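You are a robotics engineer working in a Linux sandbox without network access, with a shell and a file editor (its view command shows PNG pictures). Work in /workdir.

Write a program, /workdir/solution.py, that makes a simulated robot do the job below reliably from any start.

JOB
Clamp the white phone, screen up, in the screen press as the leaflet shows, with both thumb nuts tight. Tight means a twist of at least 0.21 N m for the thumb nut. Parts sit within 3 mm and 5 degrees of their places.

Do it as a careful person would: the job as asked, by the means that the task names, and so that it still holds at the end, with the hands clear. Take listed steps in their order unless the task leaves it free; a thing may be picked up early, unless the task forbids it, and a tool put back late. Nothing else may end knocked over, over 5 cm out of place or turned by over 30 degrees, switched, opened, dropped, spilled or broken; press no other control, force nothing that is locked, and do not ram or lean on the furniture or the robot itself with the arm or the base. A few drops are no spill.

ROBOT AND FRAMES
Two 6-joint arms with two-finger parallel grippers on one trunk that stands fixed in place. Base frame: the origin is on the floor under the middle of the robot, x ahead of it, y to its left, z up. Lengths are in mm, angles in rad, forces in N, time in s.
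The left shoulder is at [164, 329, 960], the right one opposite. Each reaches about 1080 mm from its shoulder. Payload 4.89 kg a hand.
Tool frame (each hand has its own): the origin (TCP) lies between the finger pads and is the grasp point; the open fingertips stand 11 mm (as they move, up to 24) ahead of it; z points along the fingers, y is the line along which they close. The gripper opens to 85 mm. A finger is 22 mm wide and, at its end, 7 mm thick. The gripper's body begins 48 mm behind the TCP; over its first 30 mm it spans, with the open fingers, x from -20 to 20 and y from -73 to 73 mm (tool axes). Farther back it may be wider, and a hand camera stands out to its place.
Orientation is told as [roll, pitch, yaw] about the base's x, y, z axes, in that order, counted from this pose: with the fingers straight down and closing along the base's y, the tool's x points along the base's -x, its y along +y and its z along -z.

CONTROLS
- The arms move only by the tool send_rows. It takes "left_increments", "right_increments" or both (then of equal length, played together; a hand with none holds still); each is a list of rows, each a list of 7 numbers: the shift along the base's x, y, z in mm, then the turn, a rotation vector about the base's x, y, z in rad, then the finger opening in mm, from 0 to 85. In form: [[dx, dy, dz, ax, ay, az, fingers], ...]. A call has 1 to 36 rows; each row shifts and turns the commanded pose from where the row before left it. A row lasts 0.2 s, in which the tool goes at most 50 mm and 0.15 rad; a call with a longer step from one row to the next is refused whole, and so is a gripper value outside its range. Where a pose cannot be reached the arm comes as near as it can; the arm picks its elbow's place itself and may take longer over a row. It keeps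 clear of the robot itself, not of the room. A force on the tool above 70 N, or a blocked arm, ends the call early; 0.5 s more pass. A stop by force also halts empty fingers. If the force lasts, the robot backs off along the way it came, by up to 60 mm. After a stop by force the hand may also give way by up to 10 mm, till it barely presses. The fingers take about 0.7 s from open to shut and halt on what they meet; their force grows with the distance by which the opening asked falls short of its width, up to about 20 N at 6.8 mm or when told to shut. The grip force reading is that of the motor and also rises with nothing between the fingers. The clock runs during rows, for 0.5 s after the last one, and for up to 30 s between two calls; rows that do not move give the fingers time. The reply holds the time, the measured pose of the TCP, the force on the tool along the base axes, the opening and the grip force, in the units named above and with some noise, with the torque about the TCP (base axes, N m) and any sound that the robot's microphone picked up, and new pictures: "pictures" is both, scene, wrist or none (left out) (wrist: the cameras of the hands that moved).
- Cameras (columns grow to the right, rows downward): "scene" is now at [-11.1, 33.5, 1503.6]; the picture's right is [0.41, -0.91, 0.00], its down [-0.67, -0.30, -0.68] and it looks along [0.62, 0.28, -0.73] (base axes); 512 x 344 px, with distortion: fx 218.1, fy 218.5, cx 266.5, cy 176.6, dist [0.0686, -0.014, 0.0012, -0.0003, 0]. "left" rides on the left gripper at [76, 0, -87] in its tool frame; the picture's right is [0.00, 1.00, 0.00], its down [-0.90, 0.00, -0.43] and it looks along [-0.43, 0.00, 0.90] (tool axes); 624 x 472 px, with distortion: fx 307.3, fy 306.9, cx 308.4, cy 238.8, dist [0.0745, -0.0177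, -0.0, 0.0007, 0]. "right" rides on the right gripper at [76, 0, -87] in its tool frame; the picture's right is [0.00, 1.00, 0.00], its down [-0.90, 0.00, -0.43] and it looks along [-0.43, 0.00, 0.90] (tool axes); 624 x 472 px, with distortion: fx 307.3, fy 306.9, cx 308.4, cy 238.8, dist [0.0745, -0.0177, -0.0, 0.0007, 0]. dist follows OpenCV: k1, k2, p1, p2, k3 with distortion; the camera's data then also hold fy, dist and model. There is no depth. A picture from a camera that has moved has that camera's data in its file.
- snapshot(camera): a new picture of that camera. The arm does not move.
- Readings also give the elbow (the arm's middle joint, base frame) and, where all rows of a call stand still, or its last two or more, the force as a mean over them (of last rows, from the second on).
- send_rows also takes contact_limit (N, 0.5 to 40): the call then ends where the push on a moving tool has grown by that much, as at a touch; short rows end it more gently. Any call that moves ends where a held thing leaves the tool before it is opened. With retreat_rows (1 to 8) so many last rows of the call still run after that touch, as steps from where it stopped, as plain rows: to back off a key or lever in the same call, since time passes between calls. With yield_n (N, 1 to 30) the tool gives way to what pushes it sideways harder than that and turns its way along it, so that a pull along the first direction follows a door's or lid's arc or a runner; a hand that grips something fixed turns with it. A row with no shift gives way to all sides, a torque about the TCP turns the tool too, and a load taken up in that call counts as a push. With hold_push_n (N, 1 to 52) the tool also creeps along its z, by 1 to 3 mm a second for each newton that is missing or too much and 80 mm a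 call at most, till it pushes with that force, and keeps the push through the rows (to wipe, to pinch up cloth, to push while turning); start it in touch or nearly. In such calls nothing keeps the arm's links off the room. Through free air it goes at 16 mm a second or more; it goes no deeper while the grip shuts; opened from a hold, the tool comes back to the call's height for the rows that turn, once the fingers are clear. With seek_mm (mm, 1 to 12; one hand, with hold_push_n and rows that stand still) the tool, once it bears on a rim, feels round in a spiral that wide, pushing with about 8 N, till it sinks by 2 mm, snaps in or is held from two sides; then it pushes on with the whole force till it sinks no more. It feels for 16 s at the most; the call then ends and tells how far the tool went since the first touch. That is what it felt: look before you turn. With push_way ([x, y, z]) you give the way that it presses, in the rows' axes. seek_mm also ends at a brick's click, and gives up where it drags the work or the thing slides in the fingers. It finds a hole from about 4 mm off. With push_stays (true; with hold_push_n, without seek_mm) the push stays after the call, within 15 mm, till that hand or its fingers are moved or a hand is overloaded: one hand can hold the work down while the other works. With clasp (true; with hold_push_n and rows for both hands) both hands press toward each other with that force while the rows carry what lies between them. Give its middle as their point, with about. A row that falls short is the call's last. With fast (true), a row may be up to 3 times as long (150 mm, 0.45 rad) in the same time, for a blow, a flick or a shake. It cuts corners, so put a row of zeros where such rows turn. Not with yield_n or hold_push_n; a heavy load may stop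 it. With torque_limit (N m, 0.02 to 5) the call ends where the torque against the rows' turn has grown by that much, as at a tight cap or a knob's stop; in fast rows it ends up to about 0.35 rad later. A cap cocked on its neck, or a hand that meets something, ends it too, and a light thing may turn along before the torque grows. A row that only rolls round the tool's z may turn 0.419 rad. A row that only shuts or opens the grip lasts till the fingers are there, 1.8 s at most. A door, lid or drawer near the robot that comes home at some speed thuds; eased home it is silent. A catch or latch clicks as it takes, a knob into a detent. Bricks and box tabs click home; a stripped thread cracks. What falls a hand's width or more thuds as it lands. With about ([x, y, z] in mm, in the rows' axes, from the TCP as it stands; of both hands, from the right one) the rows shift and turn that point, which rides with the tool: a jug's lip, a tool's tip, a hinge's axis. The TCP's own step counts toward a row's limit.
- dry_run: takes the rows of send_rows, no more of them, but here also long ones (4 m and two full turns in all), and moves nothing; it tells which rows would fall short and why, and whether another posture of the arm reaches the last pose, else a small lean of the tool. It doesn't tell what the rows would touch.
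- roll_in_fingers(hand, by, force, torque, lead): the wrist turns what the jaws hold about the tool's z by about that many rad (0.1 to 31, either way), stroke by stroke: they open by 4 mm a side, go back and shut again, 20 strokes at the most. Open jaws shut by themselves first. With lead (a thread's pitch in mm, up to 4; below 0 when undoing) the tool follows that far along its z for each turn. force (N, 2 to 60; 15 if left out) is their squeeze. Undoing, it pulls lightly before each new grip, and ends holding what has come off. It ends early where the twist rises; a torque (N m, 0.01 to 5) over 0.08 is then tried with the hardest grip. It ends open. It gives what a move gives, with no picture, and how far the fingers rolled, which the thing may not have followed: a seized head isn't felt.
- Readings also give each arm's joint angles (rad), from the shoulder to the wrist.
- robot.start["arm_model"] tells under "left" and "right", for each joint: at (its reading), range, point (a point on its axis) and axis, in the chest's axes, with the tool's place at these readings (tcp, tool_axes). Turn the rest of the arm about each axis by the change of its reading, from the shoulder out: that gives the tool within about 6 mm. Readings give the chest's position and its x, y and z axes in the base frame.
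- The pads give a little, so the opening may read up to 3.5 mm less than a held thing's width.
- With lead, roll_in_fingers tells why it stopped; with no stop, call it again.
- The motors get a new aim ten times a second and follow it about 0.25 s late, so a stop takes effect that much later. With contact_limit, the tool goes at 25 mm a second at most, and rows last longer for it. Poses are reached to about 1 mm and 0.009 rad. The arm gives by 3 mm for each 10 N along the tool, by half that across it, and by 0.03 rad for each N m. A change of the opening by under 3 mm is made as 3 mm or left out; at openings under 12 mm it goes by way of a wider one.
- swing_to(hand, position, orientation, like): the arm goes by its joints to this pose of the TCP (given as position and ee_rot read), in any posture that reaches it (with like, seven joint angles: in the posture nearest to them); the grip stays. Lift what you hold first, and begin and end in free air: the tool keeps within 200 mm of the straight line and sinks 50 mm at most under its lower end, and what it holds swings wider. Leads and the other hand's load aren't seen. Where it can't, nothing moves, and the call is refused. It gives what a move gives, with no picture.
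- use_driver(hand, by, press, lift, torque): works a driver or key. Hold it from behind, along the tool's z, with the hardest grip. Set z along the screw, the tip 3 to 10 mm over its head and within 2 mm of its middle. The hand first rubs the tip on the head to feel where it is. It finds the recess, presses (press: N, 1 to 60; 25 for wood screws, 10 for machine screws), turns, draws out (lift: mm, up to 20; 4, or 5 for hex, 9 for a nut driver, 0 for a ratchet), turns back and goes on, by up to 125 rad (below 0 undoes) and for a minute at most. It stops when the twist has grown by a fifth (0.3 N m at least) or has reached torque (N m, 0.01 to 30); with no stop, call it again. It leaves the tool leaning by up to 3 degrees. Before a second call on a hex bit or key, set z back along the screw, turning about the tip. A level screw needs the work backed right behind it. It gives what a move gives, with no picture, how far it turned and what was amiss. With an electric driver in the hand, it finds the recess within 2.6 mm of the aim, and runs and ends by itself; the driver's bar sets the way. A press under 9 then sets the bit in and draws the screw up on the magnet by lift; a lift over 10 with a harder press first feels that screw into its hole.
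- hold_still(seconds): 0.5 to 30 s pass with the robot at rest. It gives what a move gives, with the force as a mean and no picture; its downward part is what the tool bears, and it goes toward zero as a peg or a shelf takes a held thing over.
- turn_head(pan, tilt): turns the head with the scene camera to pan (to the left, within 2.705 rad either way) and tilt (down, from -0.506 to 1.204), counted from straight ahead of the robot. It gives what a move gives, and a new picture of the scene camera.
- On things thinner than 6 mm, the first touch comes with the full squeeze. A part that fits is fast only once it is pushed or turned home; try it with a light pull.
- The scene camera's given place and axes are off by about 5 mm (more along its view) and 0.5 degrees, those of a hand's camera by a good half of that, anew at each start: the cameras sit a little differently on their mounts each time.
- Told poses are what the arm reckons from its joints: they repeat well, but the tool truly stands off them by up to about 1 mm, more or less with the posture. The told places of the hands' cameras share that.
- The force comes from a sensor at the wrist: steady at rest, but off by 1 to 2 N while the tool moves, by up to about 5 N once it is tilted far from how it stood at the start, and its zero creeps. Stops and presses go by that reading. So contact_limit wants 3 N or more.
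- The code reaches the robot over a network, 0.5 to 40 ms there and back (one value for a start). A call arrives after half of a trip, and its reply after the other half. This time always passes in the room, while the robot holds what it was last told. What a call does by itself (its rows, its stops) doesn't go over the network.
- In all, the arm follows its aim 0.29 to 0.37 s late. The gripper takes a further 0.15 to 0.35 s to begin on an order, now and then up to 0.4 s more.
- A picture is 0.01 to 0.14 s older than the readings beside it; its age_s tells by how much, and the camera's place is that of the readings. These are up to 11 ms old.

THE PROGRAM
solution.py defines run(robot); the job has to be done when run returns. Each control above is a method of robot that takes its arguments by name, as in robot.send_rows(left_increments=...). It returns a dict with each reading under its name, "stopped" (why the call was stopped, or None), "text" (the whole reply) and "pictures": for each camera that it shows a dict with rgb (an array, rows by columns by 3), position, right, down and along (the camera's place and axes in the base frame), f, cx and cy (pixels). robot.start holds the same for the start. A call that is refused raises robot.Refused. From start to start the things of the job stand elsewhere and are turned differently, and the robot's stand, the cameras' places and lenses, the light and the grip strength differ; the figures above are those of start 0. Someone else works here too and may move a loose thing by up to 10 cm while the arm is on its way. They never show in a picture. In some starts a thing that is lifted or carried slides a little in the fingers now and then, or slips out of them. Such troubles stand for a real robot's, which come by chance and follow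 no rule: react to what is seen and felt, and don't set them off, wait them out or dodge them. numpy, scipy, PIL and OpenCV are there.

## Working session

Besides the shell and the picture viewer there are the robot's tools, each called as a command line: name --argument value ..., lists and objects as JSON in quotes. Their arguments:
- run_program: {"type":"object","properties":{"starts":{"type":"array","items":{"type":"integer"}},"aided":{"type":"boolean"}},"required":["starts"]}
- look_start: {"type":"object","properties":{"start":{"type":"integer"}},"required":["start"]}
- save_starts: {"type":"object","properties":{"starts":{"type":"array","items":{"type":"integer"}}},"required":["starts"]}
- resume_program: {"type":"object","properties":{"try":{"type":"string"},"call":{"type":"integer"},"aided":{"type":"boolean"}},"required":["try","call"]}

Start 0 reads:
clock: 0.0
left_position: [439.8, 648.6, 1007.3]
left_ee_rot: [0.0, 0.0, 0.0]
left_force: [0.0, 0.0, 0.0]
left_ft_torque: [0.0, 0.0, 0.0]
left_opening: 85.2
left_finger_force: 0.1
left_joint angles: [-0.85, -0.11, 0.0, 2.026, 1.916, 1.571, -0.85]
left_elbow: [35.0, 380.8, 1381.8]
right_position: [472.0, 45.7, 1014.2]
right_ee_rot: [0.0, 0.0, -0.002]
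right_force: [0.0, 0.0, 0.0]
right_ft_torque: [0.0, 0.0, 0.0]
right_opening: 85.2
right_finger_force: 0.0
right_joint angles: [0.628, 0.312, 0.0, 1.539, 1.85, 1.571, 0.63]
right_elbow: [161.0, -338.0, 1365.0]
chest position: [-0.1, -0.0, 959.9]
chest axes: [[1.0, -0.0002, 0.0], [0.0002, 1.0, 0.0], [0.0, 0.0, 1.0]]
head pan, tilt: [0.421, 0.82]
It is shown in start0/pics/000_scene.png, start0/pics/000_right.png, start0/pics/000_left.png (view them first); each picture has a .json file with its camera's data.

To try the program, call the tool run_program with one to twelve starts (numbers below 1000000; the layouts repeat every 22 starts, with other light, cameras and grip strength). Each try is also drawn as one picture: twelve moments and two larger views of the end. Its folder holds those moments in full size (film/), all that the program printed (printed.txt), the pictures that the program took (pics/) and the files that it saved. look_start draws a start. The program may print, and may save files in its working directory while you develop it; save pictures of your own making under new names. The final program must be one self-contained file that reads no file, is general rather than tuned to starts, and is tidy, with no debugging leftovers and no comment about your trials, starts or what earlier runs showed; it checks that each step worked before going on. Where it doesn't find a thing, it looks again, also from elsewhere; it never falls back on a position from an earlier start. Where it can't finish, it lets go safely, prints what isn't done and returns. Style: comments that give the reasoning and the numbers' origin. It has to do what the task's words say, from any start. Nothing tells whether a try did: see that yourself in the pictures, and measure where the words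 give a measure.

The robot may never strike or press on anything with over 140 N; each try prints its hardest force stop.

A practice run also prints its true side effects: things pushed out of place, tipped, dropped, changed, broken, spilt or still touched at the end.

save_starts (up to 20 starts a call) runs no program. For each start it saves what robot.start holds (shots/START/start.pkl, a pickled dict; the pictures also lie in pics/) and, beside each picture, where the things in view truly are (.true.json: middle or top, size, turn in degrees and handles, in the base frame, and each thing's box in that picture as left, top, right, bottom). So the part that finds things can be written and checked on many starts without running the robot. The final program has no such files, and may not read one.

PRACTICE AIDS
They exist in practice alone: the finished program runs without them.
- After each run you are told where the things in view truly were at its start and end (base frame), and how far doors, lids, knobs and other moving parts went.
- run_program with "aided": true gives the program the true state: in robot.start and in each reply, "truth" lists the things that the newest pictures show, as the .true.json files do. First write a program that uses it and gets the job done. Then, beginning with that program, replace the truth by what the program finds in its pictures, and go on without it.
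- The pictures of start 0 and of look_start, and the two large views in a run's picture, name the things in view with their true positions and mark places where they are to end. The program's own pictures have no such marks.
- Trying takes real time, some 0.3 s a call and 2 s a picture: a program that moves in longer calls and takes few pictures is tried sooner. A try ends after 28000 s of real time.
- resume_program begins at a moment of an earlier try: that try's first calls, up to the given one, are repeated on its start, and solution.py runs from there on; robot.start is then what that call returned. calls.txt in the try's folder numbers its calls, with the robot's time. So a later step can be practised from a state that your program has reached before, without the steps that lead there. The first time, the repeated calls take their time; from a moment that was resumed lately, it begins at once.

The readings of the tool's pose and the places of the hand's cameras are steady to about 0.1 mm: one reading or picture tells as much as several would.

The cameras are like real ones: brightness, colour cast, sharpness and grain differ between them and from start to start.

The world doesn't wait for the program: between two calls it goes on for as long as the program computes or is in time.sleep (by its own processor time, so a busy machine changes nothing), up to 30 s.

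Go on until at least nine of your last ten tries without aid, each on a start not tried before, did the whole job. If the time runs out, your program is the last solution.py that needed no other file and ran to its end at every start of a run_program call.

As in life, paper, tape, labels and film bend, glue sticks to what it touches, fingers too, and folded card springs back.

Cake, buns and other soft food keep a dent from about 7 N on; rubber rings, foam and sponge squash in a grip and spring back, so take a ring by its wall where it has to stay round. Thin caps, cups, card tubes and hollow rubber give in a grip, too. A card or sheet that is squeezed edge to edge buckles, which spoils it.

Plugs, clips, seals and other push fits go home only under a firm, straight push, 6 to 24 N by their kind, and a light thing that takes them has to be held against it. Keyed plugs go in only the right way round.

```bash
cd /workdir; ls -laR . | head -50; cat start0/pics/*.json; nproc; free -g; python3 -c "import cv2, scipy, numpy; print(cv2.__version__, scipy.__version__, numpy.__version__)"
```

```text
.:
total 16
drwxr-xr-x  4 agent agent 4096 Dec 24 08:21 .
drwxr-xr-x 22 root  root  4096 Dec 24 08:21 ..
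drwxr-xr-x  2 agent agent 4096 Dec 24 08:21 pics
drwxr-xr-x  3 agent agent 4096 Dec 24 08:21 start0

./pics:
total 8
drwxr-xr-x 2 agent agent 4096 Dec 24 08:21 .
drwxr-xr-x 4 agent agent 4096 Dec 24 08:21 ..

./start0:
total 12
drwxr-xr-x 3 agent agent 4096 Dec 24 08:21 .
drwxr-xr-x 4 agent agent 4096 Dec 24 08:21 ..
drwxr-xr-x 2 agent agent 4096 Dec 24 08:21 pics

./start0/pics:
total 1036
drwxr-xr-x 2 agent agent   4096 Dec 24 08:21 .
drwxr-xr-x 3 agent agent   4096 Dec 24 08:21 ..
-rw-r--r-- 1 agent agent    270 Jan  1  1970 000_left.json
-rw-r--r-- 1 agent agent 391669 Jan  1  1970 000_left.png
-rw-r--r-- 1 agent agent    269 Jan  1  1970 000_right.json
-rw-r--r-- 1 agent agent 417729 Jan  1  1970 000_right.png
-rw-r--r-- 1 agent agent    273 Jan  1  1970 000_scene.json
-rw-r--r-- 1 agent agent 227237 Jan  1  1970 000_scene.png
{"position": [363.1, 649.2, 1094.2], "right": [0.0001, 1.0, -0.0008], "down": [0.9027, 0.0003, 0.4302], "along": [0.4302, -0.0007, -0.9027], "f": 307.3, "cx": 308.4, "cy": 238.8, "fy": 306.9, "dist": [0.0745, -0.0177, -0.0, 0.0007, 0], "model": "radial", "age_s": 0.027}{"position": [395.2, 45.7, 1101.3], "right": [0.0014, 1.0, -0.0006], "down": [0.9028, -0.001, 0.4302], "along": [0.4302, -0.0011, -0.9027], "f": 307.3, "cx": 308.4, "cy": 238.8, "fy": 306.9, "dist": [0.0745, -0.0177, -0.0, 0.0007, 0], "model": "radial", "age_s": 0.049}{"position": [-11.1, 33.5, 1503.6], "right": [0.4082, -0.9129, 0.0], "down": [-0.6679, -0.2986, -0.6817], "along": [0.6223, 0.2782, -0.7317], "f": 218.1, "cx": 266.5, "cy": 176.6, "fy": 218.5, "dist": [0.0686, -0.014, 0.0012, -0.0003, 0], "model": "radial", "age_s": 0.035}2
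               total        used        free      shared  buff/cache   available
Mem:               3           0           3           0           0           3
Swap:              0           0           0
4.12.0 1.16.1 2.3.5
```

View /workdir/start0/pics/000_scene.png

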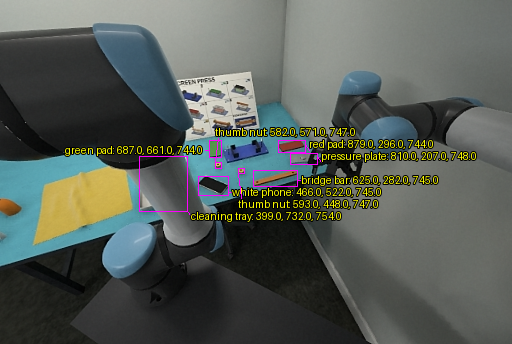

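View /workdir/start0/pics/000_right.png

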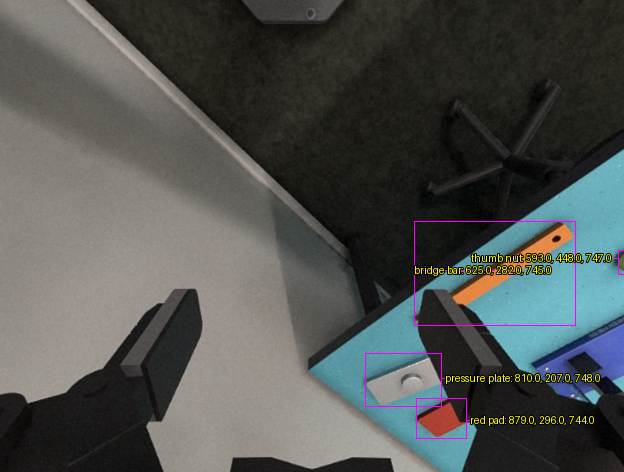

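View /workdir/start0/pics/000_left.png

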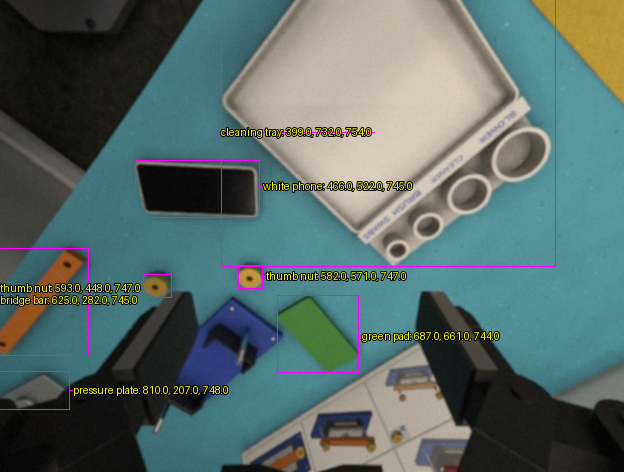

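save_starts --starts '[0,1,2,3,4,5,6,7,8,9,10,11,12,13,14,15,16,17,18,19]'

```text
shots/0: start.pkl, pics/000_scene.true.json, pics/000_right.true.json, pics/000_left.true.json
shots/1: start.pkl, pics/000_scene.true.json, pics/000_right.true.json, pics/000_left.true.json
shots/2: start.pkl, pics/000_scene.true.json, pics/000_right.true.json, pics/000_left.true.json
shots/3: start.pkl, pics/000_scene.true.json, pics/000_right.true.json, pics/000_left.true.json
shots/4: start.pkl, pics/000_scene.true.json, pics/000_right.true.json, pics/000_left.true.json
shots/5: start.pkl, pics/000_scene.true.json, pics/000_right.true.json, pics/000_left.true.json
shots/6: start.pkl, pics/000_scene.true.json, pics/000_right.true.json, pics/000_left.true.json
shots/7: start.pkl, pics/000_scene.true.json, pics/000_right.true.json, pics/000_left.true.json
shots/8: start.pkl, pics/000_scene.true.json, pics/000_right.true.json, pics/000_left.true.json
shots/9: start.pkl, pics/000_scene.true.json, pics/000_right.true.json, pics/000_left.true.json
shots/10: start.pkl, pics/000_scene.true.json, pics/000_right.true.json, pics/000_left.true.json
shots/11: start.pkl, pics/000_scene.true.json, pics/000_right.true.json, pics/000_left.true.json
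shots/12: start.pkl, pics/000_scene.true.json, pics/000_right.true.json, pics/000_left.true.json
shots/13: start.pkl, pics/000_scene.true.json, pics/000_right.true.json, pics/000_left.true.json
shots/14: start.pkl, pics/000_scene.true.json, pics/000_right.true.json, pics/000_left.true.json
shots/15: start.pkl, pics/000_scene.true.json, pics/000_right.true.json, pics/000_left.true.json
shots/16: start.pkl, pics/000_scene.true.json, pics/000_right.true.json, pics/000_left.true.json
shots/17: start.pkl, pics/000_scene.true.json, pics/000_right.true.json, pics/000_left.true.json
shots/18: start.pkl, pics/000_scene.true.json, pics/000_right.true.json, pics/000_left.true.json
shots/19: start.pkl, pics/000_scene.true.json, pics/000_right.true.json, pics/000_left.true.json
```

look_start --start 1

```text
clock: 0.0
left_position: [556.1, 68.4, 1100.0]
left_ee_rot: [-0.002, 0.0, 0.0]
left_force: [0.0, 0.0, 0.0]
left_ft_torque: [0.0, 0.0, 0.0]
left_opening: 85.0
left_finger_force: 0.1
left_joint angles: [0.394, 0.243, 0.0, 1.407, 1.649, 1.569, 0.394]
left_elbow: [152.2, 374.0, 1373.1]
right_position: [503.0, -448.1, 1025.1]
right_ee_rot: [0.0, 0.0, 0.0]
right_force: [0.0, 0.0, 0.0]
right_ft_torque: [0.0, 0.0, 0.0]
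right_opening: 85.0
right_finger_force: 0.0
right_joint angles: [-0.37, -0.122, 0.0, 1.99, 1.868, 1.571, -0.37]
right_elbow: [14.0, -394.9, 1382.0]
chest position: [0.0, -0.0, 960.1]
chest axes: [[1.0, 0.0, 0.0], [0.0, 1.0, 0.0], [0.0, 0.0, 1.0]]
head pan, tilt: [-0.288, 0.768]
pictures: runs/002_start1/pics/000_scene.png, runs/002_start1/pics/000_right.png, runs/002_start1/pics/000_left.png
```

```bash
cd /workdir; ls shots/0 shots/0/pics; cat shots/0/pics/000_scene.true.json; echo; python3 -c "
import pickle
s=pickle.load(open('shots/0/start.pkl','rb'))
for k,v in s.items():
    if k=='pictures':
        for c,p in v.items(): print(c,{a:(b if a!='rgb' else b.shape) for a,b in p.items()})
    else: print(k,':',v)
"
```

```text
shots/0:
pics
start.pkl

shots/0/pics:
000_left.json
000_left.png
000_left.true.json
000_right.json
000_right.png
000_right.true.json
000_scene.json
000_scene.png
000_scene.true.json
{"time_s": 0.0, "things": [{"name": "green pad", "centre": [687.0, 661.0, 744.0], "size": [132.0, 60.0, 8.0], "yaw": -145.0, "tilt": 0, "foot_top_z": [740.0, 748.0], "box": [209, 140, 221, 157]}, {"name": "white phone", "centre": [466.0, 522.0, 745.0], "size": [132.0, 60.0, 10.0], "yaw": -93.0, "tilt": 0, "foot_top_z": [740.0, 749.0], "box": [198, 176, 228, 195]}, {"name": "red pad", "centre": [879.0, 296.0, 744.0], "size": [132.0, 60.0, 8.0], "yaw": 134.0, "tilt": 0, "foot_top_z": [740.0, 748.0], "box": [278, 140, 305, 152]}, {"name": "pressure plate", "centre": [810.0, 207.0, 748.0], "size": [132.0, 60.0, 16.0], "yaw": 121.0, "tilt": 0, "foot_top_z": [740.0, 756.0], "box": [290, 153, 317, 164]}, {"name": "bridge bar", "centre": [625.0, 282.0, 745.0], "size": [212.0, 24.0, 10.0], "yaw": 135.0, "tilt": 0, "foot_top_z": [740.0, 750.0], "box": [253, 170, 297, 186]}, {"name":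 "thumb nut", "centre": [582.0, 571.0, 747.0], "size": [29.0, 29.0, 15.0], "yaw": -17.0, "tilt": 0, "foot_top_z": [740.0, 755.0], "box": [215, 162, 221, 168]}, {"name": "thumb nut", "centre": [593.0, 448.0, 747.0], "size": [29.0, 29.0, 15.0], "yaw": 5.0, "tilt": 0, "foot_top_z": [740.0, 755.0], "box": [238, 168, 244, 173]}, {"name": "cleaning tray", "centre": [399.0, 732.0, 754.0], "size": [205.0, 278.0, 28.0], "yaw": -45.0, "tilt": 0, "foot_top_z": [740.0, 768.0], "box": [139, 156, 187, 211]}]}
stopped : None
text : clock: 0.0
left_position: [439.8, 648.6, 1007.3]
left_ee_rot: [0.0, 0.0, 0.0]
left_force: [0.0, 0.0, 0.0]
left_ft_torque: [0.0, 0.0, 0.0]
left_opening: 85.2
left_finger_force: 0.1
left_joint angles: [-0.85, -0.11, 0.0, 2.026, 1.916, 1.571, -0.85]
left_elbow: [35.0, 380.8, 1381.8]
right_position: [472.0, 45.7, 1014.2]
right_ee_rot: [0.0, 0.0, -0.002]
right_force: [0.0, 0.0, 0.0]
right_ft_torque: [0.0, 0.0, 0.0]
right_opening: 85.2
right_finger_force: 0.0
right_joint angles: [0.628, 0.312, 0.0, 1.539, 1.85, 1.571, 0.63]
right_elbow: [161.0, -338.0, 1365.0]
chest position: [-0.1, -0.0, 959.9]
chest axes: [[1.0, -0.0002, 0.0], [0.0002, 1.0, 0.0], [0.0, 0.0, 1.0]]
head pan, tilt: [0.421, 0.82]
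clock : 0.0
left_position : [439.8, 648.6, 1007.3]
left_ee_rot : [0.0, 0.0, 0.0]
left_force : [0.0, 0.0, 0.0]
left_ft_torque : [0.0, 0.0, 0.0]
left_opening : 85.2
left_finger_force : 0.1
left_joint angles : [-0.85, -0.11, 0.0, 2.026, 1.916, 1.571, -0.85]
left_elbow : [35.0, 380.8, 1381.8]
right_position : [472.0, 45.7, 1014.2]
right_ee_rot : [0.0, 0.0, -0.002]
right_force : [0.0, 0.0, 0.0]
right_ft_torque : [0.0, 0.0, 0.0]
right_opening : 85.2
right_finger_force : 0.0
right_joint angles : [0.628, 0.312, 0.0, 1.539, 1.85, 1.571, 0.63]
right_elbow : [161.0, -338.0, 1365.0]
chest position : [-0.1, -0.0, 959.9]
chest axes : [[1.0, -0.0002, 0.0], [0.0002, 1.0, 0.0], [0.0, 0.0, 1.0]]
head pan, tilt : [0.421, 0.82]
scene {'position': array([ -11.1,   33.5, 1503.6]), 'right': array([ 0.4082, -0.9129,  0.    ]), 'down': array([-0.6679, -0.2986, -0.6817]), 'along': array([ 0.6223,  0.2782, -0.7317]), 'f': 218.1, 'cx': 266.5, 'cy': 176.6, 'fy': 218.5, 'dist': array([ 0.0686, -0.014 ,  0.0012, -0.0003,  0.    ]), 'model': 'radial', 'age_s': 0.035, 'rgb': (344, 512, 3)}
right {'position': array([ 395.2,   45.7, 1101.3]), 'right': array([ 1.4e-03,  1.0e+00, -6.0e-04]), 'down': array([ 0.9028, -0.001 ,  0.4302]), 'along': array([ 0.4302, -0.0011, -0.9027]), 'f': 307.3, 'cx': 308.4, 'cy': 238.8, 'fy': 306.9, 'dist': array([ 0.0745, -0.0177, -0.    ,  0.0007,  0.    ]), 'model': 'radial', 'age_s': 0.049, 'rgb': (472, 624, 3)}
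left {'position': array([ 363.1,  649.2, 1094.2]), 'right': array([ 1.e-04,  1.e+00, -8.e-04]), 'down': array([9.027e-01, 3.000e-04, 4.302e-01]), 'along': array([ 4.302e-01, -7.000e-04, -9.027e-01]), 'f': 307.3, 'cx': 308.4, 'cy': 238.8, 'fy': 306.9, 'dist': array([ 0.0745, -0.0177, -0.    ,  0.0007,  0.    ]), 'model': 'radial', 'age_s': 0.027, 'rgb': (472, 624, 3)}
arm_model : {'left': {'at': [-0.84928, -0.10926, 0.0, 2.02598, 1.91655, 1.5708, -0.8491], 'range': [[-2.96706, 2.96706], [-1.65806, 1.95477], [0.0, 0.0], [0.03491, 2.86234], [-1.15192, 4.76475], [-2.96706, 2.96706], [-3.05433, 3.05433]], 'point': [[60.0, 420.0, 0.0], [163.6, 328.8, 0.0], [163.6, 328.8, 0.0], [34.7, 380.6, 422.5], [278.3, 657.5, 289.6], [373.6, 573.6, 289.6], [439.7, 648.6, 189.5]], 'axis': [[0.0, 0.0, -1.0], [-0.7508, 0.6606, 0.0], [0.0, 0.0, 0.0], [-0.7508, 0.6606, 0.0], [0.7508, -0.6606, 0.0], [0.6606, 0.7508, -0.0002], [0.0001, 0.0002, 1.0]], 'slides': [False, False, False, False, False, False, False], 'tcp': [439.6, 648.6, 47.5], 'tool_axes': [[-1.0, 0.0, 0.0001], [0.0, 1.0, -0.0002], [-0.0001, -0.0002, -1.0]]}, 'right': {'at': [0.62919, 0.31172, 0.0, 1.53868, 1.85057, 1.57062, 0.63041], 'range': [[-2.96706, 2.96706], [-1.65806, 1.95477], [0.0, 0.0], [0.03491, 2.86234], [-1.15192, 4.76475], [-2.96706, 2.96706], [-3.05433, 3.05433]], 'point': [[60.0, -420.0, 0.0], [-21.2, -308.4, 0.0], [-21.2, -308.4, 0.0], [161.3, -337.6, 404.5], [465.9, -115.9, 296.3], [391.2, -13.2, 296.3], [472.0, 45.6, 196.4]], 'axis': [[0.0, 0.0, 1.0], [-0.5884, 0.8085, 0.0], [0.0, 0.0, 0.0], [-0.5884, 0.8085, 0.0], [0.5884, -0.8085, 0.0], [-0.8085, -0.5884, -0.0001], [0.0, 0.0003, -1.0]], 'slides': [False, False, False, False, False, False, False], 'tcp': [472.0, 45.7, 54.3], 'tool_axes': [[-1.0, 0.0013, 0.0], [0.0013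, 1.0, 0.0003], [0.0, 0.0003, -1.0]]}}
```

save_starts --starts '[20,21]'

```text
shots/20: start.pkl, pics/000_scene.true.json, pics/000_right.true.json, pics/000_left.true.json
shots/21: start.pkl, pics/000_scene.true.json, pics/000_right.true.json, pics/000_left.true.json
```

View /workdir/runs/002_start1/pics/000_scene.png

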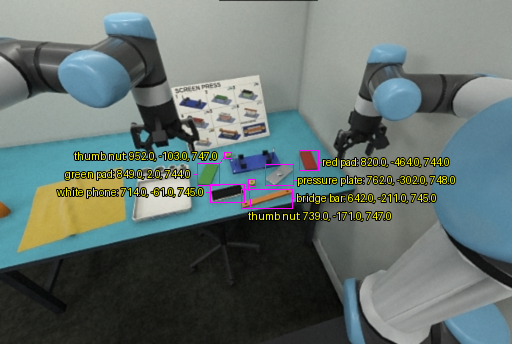

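```bash
cd /workdir; mkdir -p dev view; cat > dev/mont.py <<'E'
import pickle,cv2,numpy as np,json,glob
ims=[]
for s in range(22):
    st=pickle.load(open(f'shots/{s}/start.pkl','rb'))
    im=st['pictures']['scene']['rgb'][:,:,::-1].copy()
    cv2.putText(im,str(s),(5,335),0,0.8,(0,255,255),2)
    ims.append(im)
    th={}
    for f in glob.glob(f'shots/{s}/pics/*.true.json'):
        for t in json.load(open(f))['things']:
            th[(t['name'],tuple(t['centre']))]=t
    print(s,'head',st['head pan, tilt'],'L',np.round(st['left_position']).astype(int),st['left_ee_rot'][2],'R',np.round(st['right_position']).astype(int),st['right_ee_rot'][2], 'chest', st['chest position'][2])
    print('   ','; '.join(f"{t['name']} {[int(x) for x in t['centre']]} {int(t['yaw'])}" for k,t in sorted(th.items())))
ims+= [np.zeros_like(ims[0])]*2
for k in range(2):
    cv2.imwrite(f'view/m{k}.png',np.vstack([np.hstack(ims[k*12+i*3:k*12+i*3+3]) for i in range(4)]))
E
python3 dev/mont.py
```

```text
0 head [0.421, 0.82] L [ 440  649 1007] 0.0 R [ 472   46 1014] -0.002 chest 959.9
    bridge bar [625, 282, 745] 135; cleaning tray [399, 732, 754] -45; green pad [687, 661, 744] -145; pressure plate [810, 207, 748] 121; red pad [879, 296, 744] 134; thumb nut [582, 571, 747] -17; thumb nut [593, 448, 747] 5; white phone [466, 522, 745] -93
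1 head [-0.288, 0.768] L [ 556   68 1100] 0.0 R [ 503 -448 1025] 0.0 chest 960.1
    bridge bar [642, -211, 745] 96; green pad [849, 2, 744] -23; pressure plate [762, -302, 748] 123; red pad [820, -464, 744] 172; thumb nut [739, -171, 747] 139; thumb nut [952, -103, 747] -47; white phone [714, -61, 745] 93
2 head [-0.354, 0.757] L [ 472   43 1106] 0.0 R [ 460 -467 1016] 0.0 chest 960.0
    bridge bar [681, -316, 745] -86; green pad [902, -67, 744] 87; pressure plate [708, -492, 748] -160; red pad [873, -447, 744] -102; thumb nut [654, -68, 747] -126; thumb nut [734, -238, 747] -173; white phone [763, -53, 745] -7
3 head [-0.176, 0.761] L [ 550  107 1071] 0.0 R [ 490 -381 1020] 0.0 chest 960.0
    bridge bar [652, -288, 745] -86; cleaning tray [800, 185, 754] -90; green pad [923, -48, 744] -172; pressure plate [727, -296, 748] -90; red pad [848, -401, 744] -80; thumb nut [938, -248, 747] -50; thumb nut [946, -408, 747] -175; white phone [723, -116, 745] -89
4 head [-0.307, 0.782] L [ 541  147 1117] 0.0 R [ 486 -388 1011] 0.0 chest 960.3
    bridge bar [644, -87, 745] -98; green pad [877, -30, 744] -87; pressure plate [732, -421, 748] 108; red pad [871, -452, 744] 133; thumb nut [966, -184, 747] 62; thumb nut [980, -133, 747] 98; white phone [725, -156, 745] -83
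5 head [-0.267, 0.742] L [ 560   -2 1043] 0.0 R [ 432 -500 1107] 0.0 chest 960.1
    bridge bar [664, -265, 745] -88; cleaning tray [800, 85, 754] -90; green pad [907, -129, 744] -72; pressure plate [738, -502, 748] -33; red pad [899, -498, 744] -127; thumb nut [726, -396, 747] -7; thumb nut [930, -383, 747] -74; white phone [771, -177, 745] 17
6 head [-0.195, 0.754] L [ 560   37 1059] 0.0 R [ 439 -348 1059] 0.005 chest 960.0
    bridge bar [665, -260, 745] -91; cleaning tray [800, 185, 754] -90; green pad [905, -33, 744] 1; pressure plate [792, -377, 748] -66; red pad [907, -434, 744] 83; thumb nut [645, -41, 747] -109; thumb nut [930, 33, 747] -28; white phone [732, -19, 745] -105
7 head [-0.199, 0.747] L [ 548  115 1101] 0.0 R [ 532 -377 1017] 0.002 chest 960.0
    bridge bar [690, -222, 745] -82; green pad [905, -67, 744] 3; pressure plate [719, -426, 748] -22; red pad [956, -479, 744] -99; thumb nut [773, -277, 747] -130; thumb nut [782, -171, 747] 155; white phone [745, -22, 745] 108
8 head [0.002, 0.651] L [ 604   94 1063] -0.003 R [ 433 -355 1010] 0.002 chest 960.0
    bridge bar [714, -215, 745] -90; cleaning tray [850, 185, 754] -90; green pad [934, -42, 744] -37; pressure plate [807, -245, 748] -67; red pad [825, -467, 744] 80; thumb nut [655, -283, 747] 105; thumb nut [732, -434, 747] 175; white phone [797, -28, 745] -84
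9 head [-0.283, 0.742] L [ 560   23 1043] 0.0 R [ 490 -377 1031] 0.0 chest 960.0
    bridge bar [639, -326, 745] -96; cleaning tray [800, 85, 754] -90; green pad [850, -118, 744] -32; pressure plate [727, -439, 748] -87; red pad [899, -509, 744] -152; thumb nut [985, -360, 747] -126; thumb nut [988, -156, 747] 40; white phone [696, -116, 745] -128
10 head [-0.478, 0.771] L [ 546  127 1103] 0.0 R [ 653 -423 1018] 0.0 chest 960.0
    bridge bar [678, -140, 745] 90; green pad [882, -21, 744] -29; leaflet [1033, -331, 873] -103; pressure plate [715, -312, 748] -173; red pad [821, -446, 744] -87; thumb nut [627, -176, 747] 81; thumb nut [752, -158, 747] 54; white phone [753, -9, 745] -92
11 head [-0.236, 0.73] L [ 553   93 1014] 0.0 R [ 581 -448 1083] 0.0 chest 960.3
    bridge bar [705, -223, 745] -104; cleaning tray [850, 135, 754] -90; green pad [1040, -41, 744] -167; pressure plate [761, -509, 748] -66; red pad [902, -476, 744] 65; thumb nut [800, -180, 747] 163; thumb nut [808, -318, 747] 104; white phone [779, -65, 745] -6
12 head [-0.145, 0.775] L [ 546  127 1062] 0.0 R [ 554 -431 1021] -0.002 chest 960.1
    bridge bar [662, -66, 745] 97; cleaning tray [800, 185, 754] -90; green pad [873, -2, 744] -151; pressure plate [677, -400, 748] -17; red pad [888, -399, 744] 131; thumb nut [750, -199, 747] -97; white phone [745, -91, 745] -93
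13 head [-0.218, 0.749] L [ 560   33 1084] 0.0 R [ 512 -412 1070] 0.0 chest 960.1
    bridge bar [666, -395, 745] 86; green pad [836, -25, 744] 169; pressure plate [742, -342, 748] -82; red pad [954, -410, 744] 22; thumb nut [951, -237, 747] -16; thumb nut [970, -306, 747] 126; white phone [735, -171, 745] -99
14 head [-0.248, 0.735] L [ 560  -21 1039] 0.0 R [ 434 -438 1049] 0.0 chest 960.1
    bridge bar [650, -245, 745] -91; cleaning tray [800, 185, 754] -90; green pad [774, -76, 744] -100; pressure plate [707, -444, 748] 139; red pad [915, -424, 744] -114; thumb nut [695, 17, 747] -149; thumb nut [825, -514, 747] -4; white phone [958, -231, 745] -102
15 head [0.532, 0.764] L [ 375  543 1089] -0.002 R [ 470   60 1110] 0.0 chest 959.9
    bridge bar [634, 286, 745] 135; cleaning tray [399, 732, 754] -45; green pad [583, 611, 744] 42; pressure plate [670, 356, 748] -49; red pad [817, 269, 744] -51; thumb nut [436, 466, 747] 169; thumb nut [769, 572, 747] -90; white phone [558, 474, 745] 136
16 head [-0.4, 0.752] L [ 474  -12 1117] -0.002 R [ 449 -498 1087] -0.002 chest 960.1
    bridge bar [641, -430, 745] 106; green pad [909, -83, 744] -126; pressure plate [729, -390, 748] -91; red pad [891, -470, 744] 114; thumb nut [699, -235, 747] 46; thumb nut [793, -363, 747] 87; white phone [762, -90, 745] 43
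17 head [-0.312, 0.784] L [ 653  140 1031] 0.0 R [ 617 -410 1039] 0.0 chest 960.0
    bridge bar [686, -112, 745] -85; cleaning tray [800, 185, 754] -90; green pad [942, -10, 744] 115; pressure plate [813, -478, 748] -95; red pad [941, -438, 744] 97; thumb nut [942, -249, 747] 154; thumb nut [946, -158, 747] -35; white phone [799, -12, 745] -90
18 head [-0.234, 0.759] L [ 560   32 1043] 0.0 R [ 430 -360 1054] 0.0 chest 960.0
    bridge bar [635, -229, 745] -92; cleaning tray [800, 185, 754] -90; green pad [937, -43, 744] 137; pressure plate [725, -325, 748] -90; red pad [865, -454, 744] 82; thumb nut [694, -191, 747] 93; thumb nut [736, -444, 747] 15; white phone [762, -69, 745] -141
19 head [-0.37, 0.745] L [ 474   28 1117] 0.0 R [ 377 -415 1028] 0.002 chest 960.0
    bridge bar [727, -355, 745] -80; green pad [941, -117, 744] 82; pressure plate [687, -510, 748] -3; red pad [909, -525, 744] -95; thumb nut [654, -197, 747] -88; thumb nut [939, -276, 747] 117; white phone [762, -134, 745] -95
20 head [-0.122, 0.574] L [ 549  114 1113] -0.002 R [ 436 -352 1015] 0.0 chest 960.1
    bridge bar [651, -264, 745] -97; green pad [961, -18, 744] -89; pressure plate [741, -269, 748] -73; red pad [893, -388, 744] 161; thumb nut [727, -129, 747] -38; thumb nut [940, -239, 747] 40; white phone [824, -29, 745] -73
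21 head [-0.244, 0.749] L [ 603   56 1027] 0.0 R [ 412 -380 1007] -0.003 chest 960.1
    bridge bar [694, -240, 745] -130; cleaning tray [800, 185, 754] -90; green pad [918, -30, 744] 119; pressure plate [687, -414, 748] 37; red pad [941, -394, 744] 123; thumb nut [803, -234, 747] -8; thumb nut [815, -453, 747] -6; white phone [753, -36, 745] -166
```

View /workdir/view/m0.png

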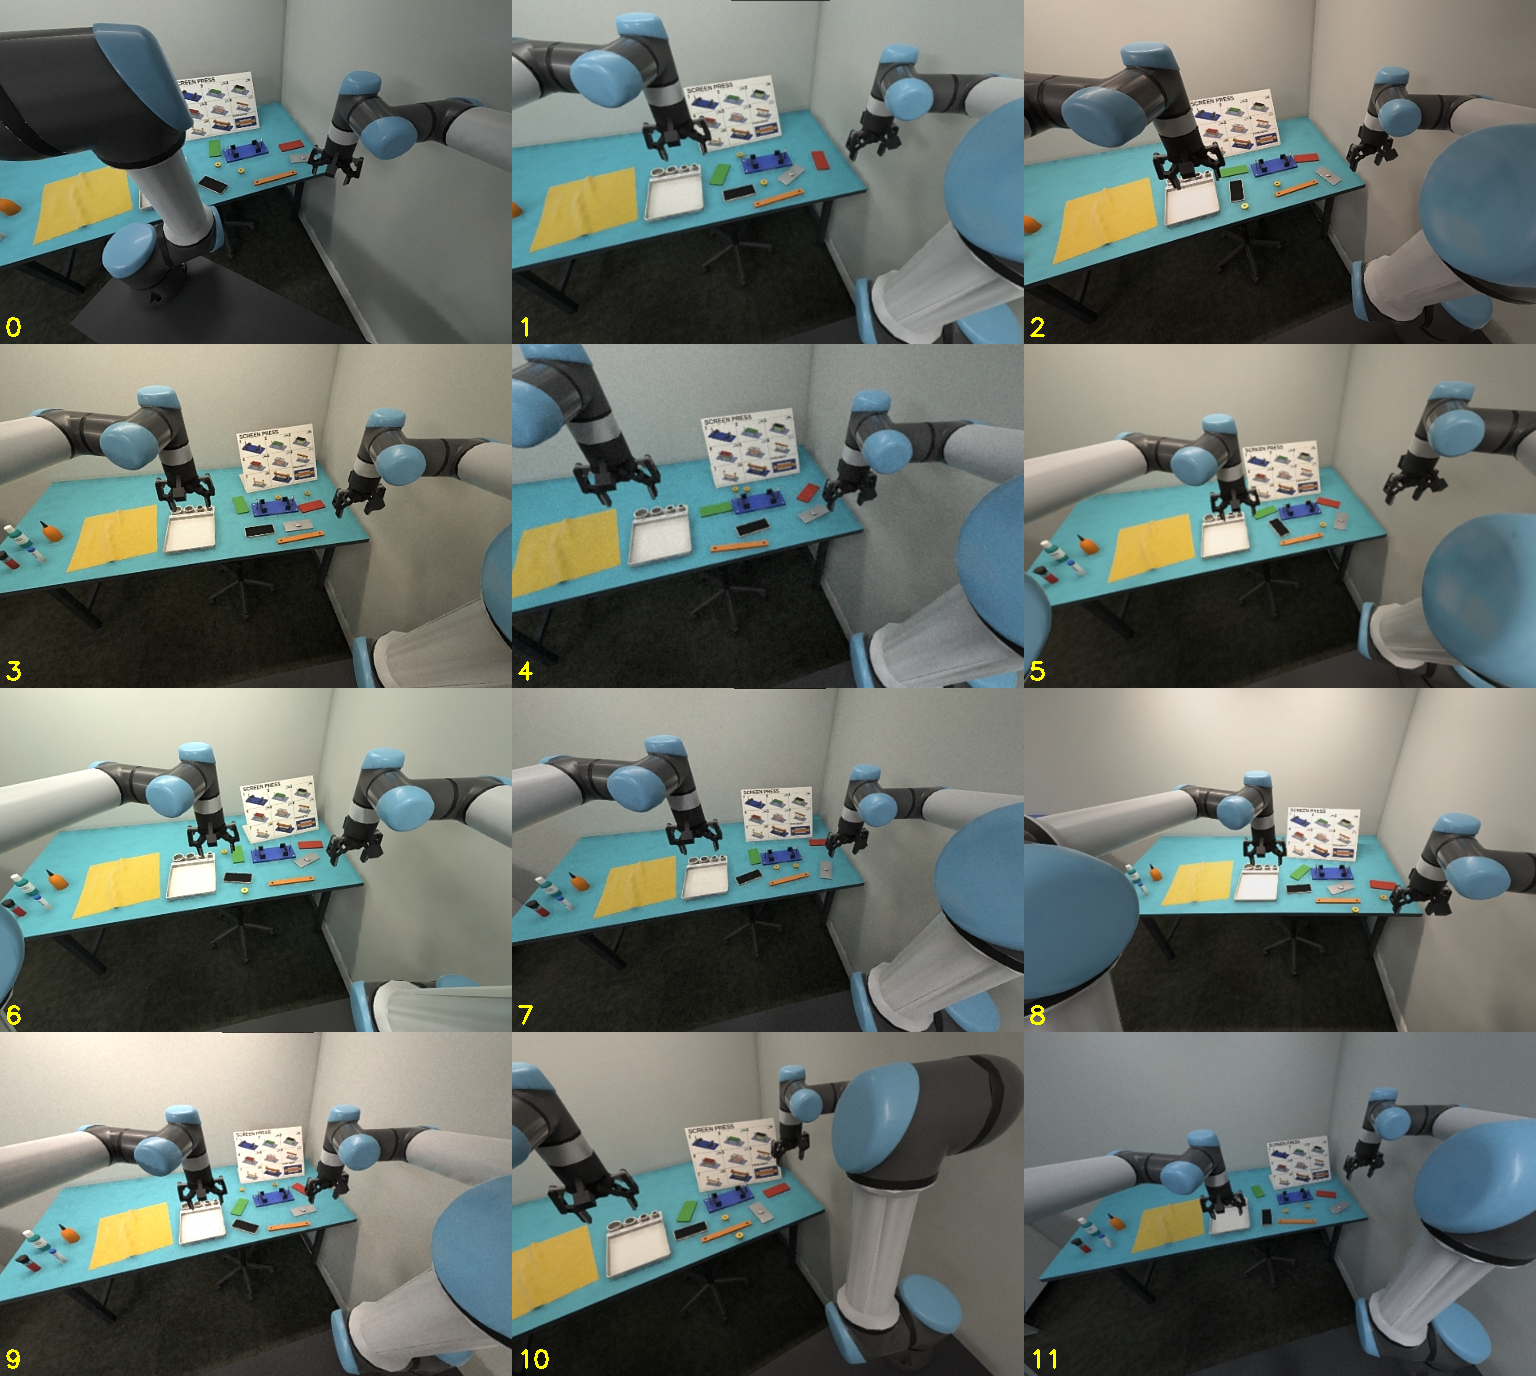

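```bash
cd /workdir; grep -h -o '{"name": "\(leaflet\|screen[^"]*\)"[^}]*}' shots/*/pics/*.true.json | head; grep -h -o '"name": "[^"]*"' shots/*/pics/*.true.json | sort | uniq -c
python3 - <<'E'
import pickle,numpy as np
for s in range(22):
    st=pickle.load(open(f'shots/{s}/start.pkl','rb'))
    print(s,[(c,p['rgb'].shape[:2],p['f'],round(float(p['dist'][0]),3),p['model']) for c,p in st['pictures'].items()], np.round(st['pictures']['right']['position']-st['right_position']), st['pictures']['right']['along'])
E
cat > dev/base.py <<'E'
import numpy as np, pickle, cv2
from scipy.spatial.transform import Rotation as Rot
R0=np.diag([-1.,1.,-1.])
class Arm:
    def __init__(s,robot,hand):
        s.r=robot; s.h=hand; st=robot.start
        s.p=np.array(st[hand+'_position'],float); s.R=Rot.from_euler('xyz',st[hand+'_ee_rot']); s.g=min(85,st[hand+'_opening']); s.last=st
    def go(s,p=None,rpy=None,g=None,v=45,w=0.13,pad=0,pictures='none',**kw):
        p=s.p if p is None else np.array(p,float); R=s.R if rpy is None else Rot.from_euler('xyz',rpy)
        g=s.g if g is None else g
        d=p-s.p; rv=(R*s.R.inv()).as_rotvec()
        n=max(1,int(np.ceil(max(np.linalg.norm(d)/v,np.linalg.norm(rv)/w))))
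        rows=[[*(d/n),*(rv/n),g] for i in range(n)]+[[0,0,0,0,0,0,g]]*pad
        while rows:
            part,rows=rows[:36],rows[36:]
            o=s.r.send_rows(**{s.h+'_increments':[[float(x) for x in r] for r in part]},pictures=pictures if not rows else 'none',**kw)
            s.last=o
            if o['stopped']:
                print('STOP',o['stopped']); s.p=np.array(o[s.h+'_position']); s.R=Rot.from_euler('xyz',o[s.h+'_ee_rot']); s.g=g; return o
        s.p=p; s.R=R; s.g=g
        return o
    def snap(s,name):
        o=s.r.snapshot(camera=s.h)
        pickle.dump(o,open(name+'.pkl','wb')); return o
    def rep(s,tag=''):
        o=s.last; h=s.h
        print(tag,o['clock'],o[h+'_position'],o[h+'_ee_rot'],'F',o[h+'_force'],'T',o[h+'_ft_torque'],'open',o[h+'_opening'],o[h+'_finger_force'],o['stopped'])
E
cat dev/base.py > solution.py; cat >> solution.py <<'E'
def run(robot):
    a=Arm(robot,'right')
    print(robot.start.get('truth'))
    yaw=np.radians(-13)
    n=np.array([np.cos(yaw),np.sin(yaw),0]); t=np.array([-n[1],n[0],0])
    c=np.array([1033,-331,873.])
    def look(target,dist,pitch,name,yaw=yaw):
        R=Rot.from_euler('xyz',[0,pitch,yaw]).as_matrix()@R0
        cam=target-R@np.array([-0.43,0,0.9027])*dist
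        cam=cam+R@np.array([-0.9027,0,-0.43])*dist*0.25
        p=cam-R@np.array([76,0,-87.])
        print(p)
        o=a.go(p,[0,pitch,yaw]); a.rep(); o=a.snap(name); return o
    o=look(c,330,-0.95,'leaf')
    print(o['text']); print(o.get('truth'))
    k=0
    for dz in (50,-30):
        for dy in (100,0,-100):
            look(c+t*dy+[0,0,dz],190,-0.9,f'leaf{k}'); k+=1
    a.go([800,-250,1000],[0,0,yaw]); o=a.snap('top'); print(o.get('truth'))
E
```

```text
{"name": "leaflet", "centre": [1033.0, -331.0, 873.0], "size": [420.0, 193.0, 265.0], "yaw": -103.0, "tilt": 0, "foot_top_z": [740.0, 1005.0], "box": [-20, 344, 191, 486]}
{"name": "leaflet", "centre": [1033.0, -331.0, 873.0], "size": [420.0, 193.0, 265.0], "yaw": -103.0, "tilt": 0, "foot_top_z": [740.0, 1005.0], "box": [210, 326, 490, 482]}
{"name": "leaflet", "centre": [1033.0, -331.0, 873.0], "size": [420.0, 193.0, 265.0], "yaw": -103.0, "tilt": 0, "foot_top_z": [740.0, 1005.0], "box": [173, 85, 270, 161]}
     66 "name": "bridge bar"
     39 "name": "cleaning tray"
     66 "name": "green pad"
      3 "name": "leaflet"
     66 "name": "pressure plate"
     66 "name": "red pad"
    129 "name": "thumb nut"
     66 "name": "white phone"
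0 [('scene', (344, 512), 218.1, 0.069, 'radial'), ('right', (472, 624), 307.3, 0.074, 'radial'), ('left', (472, 624), 307.3, 0.074, 'radial')] [-77.   0.  87.] [ 0.4302 -0.0011 -0.9027]
1 [('scene', (344, 512), 249.7, 0.069, 'radial'), ('right', (472, 624), 307.3, 0.074, 'radial'), ('left', (472, 624), 307.3, 0.074, 'radial')] [-76.  -0.  87.] [ 4.310e-01 -9.000e-04 -9.024e-01]
2 [('scene', (344, 512), 231.0, 0.069, 'radial'), ('right', (472, 624), 307.3, 0.074, 'radial'), ('left', (472, 624), 307.3, 0.074, 'radial')] [-76.   1.  87.] [ 4.298e-01 -2.000e-04 -9.029e-01]
3 [('scene', (344, 512), 233.5, 0.069, 'radial'), ('right', (472, 624), 307.3, 0.074, 'radial'), ('left', (472, 624), 307.3, 0.074, 'radial')] [-77.  -0.  87.] [ 0.4337 -0.0023 -0.9011]
4 [('scene', (344, 512), 266.1, 0.069, 'radial'), ('right', (472, 624), 307.3, 0.074, 'radial'), ('left', (472, 624), 307.3, 0.074, 'radial')] [-77.   0.  87.] [ 4.299e-01  1.000e-04 -9.029e-01]
5 [('scene', (344, 512), 217.3, 0.069, 'radial'), ('right', (472, 624), 307.3, 0.074, 'radial'), ('left', (472, 624), 307.3, 0.074, 'radial')] [-77.  -0.  87.] [ 0.4321 -0.0021 -0.9018]
6 [('scene', (344, 512), 225.3, 0.069, 'radial'), ('right', (472, 624), 307.3, 0.074, 'radial'), ('left', (472, 624), 307.3, 0.074, 'radial')] [-77.  -0.  87.] [ 0.4312  0.0042 -0.9023]
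7 [('scene', (344, 512), 207.2, 0.069, 'radial'), ('right', (472, 624), 307.3, 0.074, 'radial'), ('left', (472, 624), 307.3, 0.074, 'radial')] [-76.  -0.  87.] [ 0.4267 -0.0017 -0.9044]
8 [('scene', (344, 512), 214.0, 0.069, 'radial'), ('right', (472, 624), 307.3, 0.074, 'radial'), ('left', (472, 624), 307.3, 0.074, 'radial')] [-77.  -1.  87.] [ 4.299e-01  1.000e-04 -9.029e-01]
9 [('scene', (344, 512), 206.7, 0.069, 'radial'), ('right', (472, 624), 307.3, 0.074, 'radial'), ('left', (472, 624), 307.3, 0.074, 'radial')] [-76.  -0.  87.] [ 4.297e-01 -4.000e-04 -9.029e-01]
10 [('scene', (344, 512), 238.2, 0.069, 'radial'), ('right', (472, 624), 307.3, 0.074, 'radial'), ('left', (472, 624), 307.3, 0.074, 'radial')] [-77.   0.  87.] [ 0.4308 -0.001  -0.9024]
11 [('scene', (344, 512), 188.0, 0.069, 'radial'), ('right', (472, 624), 307.3, 0.074, 'radial'), ('left', (472, 624), 307.3, 0.074, 'radial')] [-76.   0.  87.] [ 0.428   0.0011 -0.9038]
12 [('scene', (344, 512), 194.2, 0.069, 'radial'), ('right', (472, 624), 307.3, 0.074, 'radial'), ('left', (472, 624), 307.3, 0.074, 'radial')] [-76.   0.  87.] [ 0.4307 -0.0014 -0.9026]
13 [('scene', (344, 512), 237.8, 0.069, 'radial'), ('right', (472, 624), 307.3, 0.074, 'radial'), ('left', (472, 624), 307.3, 0.074, 'radial')] [-76.  -0.  87.] [ 0.4321 -0.0019 -0.9019]
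14 [('scene', (344, 512), 240.1, 0.069, 'radial'), ('right', (472, 624), 307.3, 0.074, 'radial'), ('left', (472, 624), 307.3, 0.074, 'radial')] [-77.  -0.  87.] [ 0.4308 -0.0011 -0.9024]
15 [('scene', (344, 512), 241.1, 0.069, 'radial'), ('right', (472, 624), 307.3, 0.074, 'radial'), ('left', (472, 624), 307.3, 0.074, 'radial')] [-77.   0.  87.] [ 4.302e-01 -3.000e-04 -9.027e-01]
16 [('scene', (344, 512), 205.3, 0.069, 'radial'), ('right', (472, 624), 307.3, 0.074, 'radial'), ('left', (472, 624), 307.3, 0.074, 'radial')] [-76.   1.  87.] [ 4.300e-01 -3.000e-04 -9.028e-01]
17 [('scene', (344, 512), 263.0, 0.069, 'radial'), ('right', (472, 624), 307.3, 0.074, 'radial'), ('left', (472, 624), 307.3, 0.074, 'radial')] [-76.   0.  87.] [ 4.306e-01  1.000e-04 -9.025e-01]
18 [('scene', (344, 512), 198.2, 0.069, 'radial'), ('right', (472, 624), 307.3, 0.074, 'radial'), ('left', (472, 624), 307.3, 0.074, 'radial')] [-76.   0.  87.] [ 4.315e-01  9.000e-04 -9.021e-01]
19 [('scene', (344, 512), 260.6, 0.069, 'radial'), ('right', (472, 624), 307.3, 0.074, 'radial'), ('left', (472, 624), 307.3, 0.074, 'radial')] [-76.  -0.  87.] [ 0.4304  0.0013 -0.9026]
20 [('scene', (344, 512), 226.7, 0.069, 'radial'), ('right', (472, 624), 307.3, 0.074, 'radial'), ('left', (472, 624), 307.3, 0.074, 'radial')] [-76.   0.  87.] [ 0.4292 -0.     -0.9032]
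21 [('scene', (344, 512), 203.0, 0.069, 'radial'), ('right', (472, 624), 307.3, 0.074, 'radial'), ('left', (472, 624), 307.3, 0.074, 'radial')] [-76.   1.  87.] [ 0.4285 -0.001  -0.9035]
```

run_program --starts '[10]' --aided true

```text
start 10: the program ran to its end; ended at 13 s after 16 calls; force stops 0; side effects: none; picture: runs/004_start10/film.png
truly, at the start (base frame, mm): green pad middle [882.0, -21.0, 744.0], turned -29.0 degrees; white phone middle [753.0, -9.0, 745.0], turned -92.0 degrees; red pad middle [821.0, -446.0, 744.0], turned -87.0 degrees; pressure plate middle [715.0, -312.0, 748.0], turned -173.0 degrees; bridge bar middle [678.0, -140.0, 745.0], turned 90.0 degrees; thumb nut middle [752.0, -158.0, 747.0], turned 54.0 degrees; thumb nut middle [627.0, -176.0, 747.0], turned 81.0 degrees; leaflet middle [1033.0, -331.0, 873.0], turned -103.0 degrees
truly, at the end (base frame, mm): green pad middle [882.0, -21.0, 744.0], turned -29.0 degrees; white phone middle [753.0, -9.0, 745.0], turned -92.0 degrees; red pad middle [821.0, -446.0, 744.0], turned -87.0 degrees; pressure plate middle [715.0, -312.0, 748.0], turned -173.0 degrees; bridge bar middle [678.0, -140.0, 745.0], turned 90.0 degrees; thumb nut middle [752.0, -158.0, 747.0], turned 54.0 degrees; thumb nut middle [627.0, -176.0, 747.0], turned 81.0 degrees; leaflet middle [1033.0, -331.0, 873.0], turned -103.0 degrees
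}, {'name': 'thumb nut', 'centre': [752.0, -158.0, 747.0], 'size': [29.0, 29.0, 15.0], 'yaw': 54.0, 'tilt': 0, 'foot_top_z': [740.0, 755.0]}, {'name': 'thumb nut', 'centre': [627.0, -176.0, 747.0], 'size': [29.0, 29.0, 15.0], 'yaw': 81.0, 'tilt': 0, 'foot_top_z': [740.0, 755.0]}, {'name': 'leaflet', 'centre': [1033.0, -331.0, 873.0], 'size': [420.0, 193.0, 265.0], 'yaw': -103.0, 'tilt': 0, 'foot_top_z': [740.0, 1005.0]}]
[ 997.91919982 -220.27054834 1017.35323053]
 3.7 [996.9, -221.0, 1018.3] [-0.006, -0.896, -0.224] F [0.8, -0.3, -0.6] T [-0.02, 0.01, 0.01] open 85.2 0.1 None
[ 975.42409439 -317.70755482 1017.35323053]
 5.0 [975.3, -318.2, 1017.2] [0.0, -0.9, -0.222] F [0.6, 0.2, -0.5] T [-0.06, 0.04, -0.05] open 85.2 0.0 None
[ 952.92898895 -415.1445613  1017.35323053]
 6.2 [952.3, -415.8, 1017.4] [-0.002, -0.9, -0.222] F [1.1, 0.0, -0.8] T [-0.08, 0.05, -0.03] open 85.2 0.0 None
[ 997.91919982 -220.27054834  937.35323053]
 7.9 [997.4, -220.5, 937.8] [-0.004, -0.899, -0.223] F [0.8, -0.2, -0.8] T [-0.04, -0.03, 0.02] open 85.2 0.1 None
[ 975.42409439 -317.70755482  937.35323053]
 9.2 [975.2, -318.0, 937.2] [-0.002, -0.899, -0.222] F [0.9, 0.0, -0.7] T [-0.03, 0.02, -0.02] open 85.2 0.0 None
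[ 952.92898895 -415.1445613   937.35323053]
 10.4 [952.6, -415.9, 937.2] [-0.002, -0.901, -0.221] F [1.2, 0.2, -0.9] T [-0.06, 0.03, -0.06] open 85.2 0.1 None
[{'name': 'green pad', 'centre': [882.0, -21.0, 744.0], 'size': [132.0, 60.0, 8.0], 'yaw': -29.0, 'tilt': 0, 'foot_top_z': [740.0, 748.0]}, {'name': 'white phone', 'centre': [753.0, -9.0, 745.0], 'size': [132.0, 60.0, 10.0], 'yaw': -92.0, 'tilt': 0, 'foot_top_z': [740.0, 749.0]}, {'name': 'red pad', 'centre': [821.0, -446.0, 744.0], 'size': [132.0, 60.0, 8.0], 'yaw': -87.0, 'tilt': 0, 'foot_top_z': [740.0, 748.0]}, {'name': 'pressure plate', 'centre': [715.0, -312.0, 748.0], 'size': [132.0, 60.0, 16.0], 'yaw': -173.0, 'tilt': 0, 'foot_top_z': [740.0, 756.0]}, {'name': 'bridge bar', 'centre': [678.0, -140.0, 745.0], 'size': [212.0, 24.0, 10.0], 'yaw': 90.0, 'tilt': 0, 'foot_top_z': [740.0, 750.0]}, {'name': 'thumb nut', 'centre': [752.0, -158.0, 747.0], 'size': [29.0, 29.0, 15.0], 'yaw': 54.0, 'tilt': 0, 'foot_top_z': [740.0, 755.0]}, {'name': 'thumb nut', 'centre': [627.0, -176.0, 747.0], 'size': [29.0, 29.0, 15.0], 'yaw': 81.0, 'tilt': 0, 'foot_top_z': [740.0, 755.0]}, {'name': 'leaflet', 'centre': [1033.0, -331.0, 873.0], 'size': [420.0, 193.0, 265.0], 'yaw': -103.0, 'tilt': 0, 'foot_top_z': [740.0, 1005.0]}]
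```

```bash
cd /workdir; ls runs/004_start10 runs/004_start10/*/; python3 - <<'E'
import pickle,cv2,numpy as np,glob
d=glob.glob('runs/004_start10/**/leaf.pkl',recursive=True)[0][:-8]
L=lambda n: pickle.load(open(d+n+'.pkl','rb'))['pictures']['right']['rgb'][::-1,::-1,::-1]
cv2.imwrite('view/a.png',np.hstack([L('leaf'),L('top')]))
cv2.imwrite('view/b.png',np.vstack([np.hstack([L(f'leaf{i}') for i in r]) for r in ((0,1,2),(3,4,5))]))
E
```

```text
runs/004_start10:
calls.txt
film
film.png
leaf.pkl
leaf0.pkl
leaf1.pkl
leaf2.pkl
leaf3.pkl
leaf4.pkl
leaf5.pkl
pics
printed.txt
solution.py
top.pkl

runs/004_start10/film/:
00_0s.png
01_0s.png
02_6s.png
03_6s.png
04_6s.png
05_6s.png
06_13s.png
07_13s.png
08_13s.png
09_13s.png
10_13s.png
11_13s.png

runs/004_start10/pics/:
000_left.json
000_left.png
000_right.json
000_right.png
000_scene.json
000_scene.png
002_right.json
002_right.png
004_right.json
004_right.png
006_right.json
006_right.png
009_right.json
009_right.png
011_right.json
011_right.png
013_right.json
013_right.png
015_right.json
015_right.png
018_right.json
018_right.png
```

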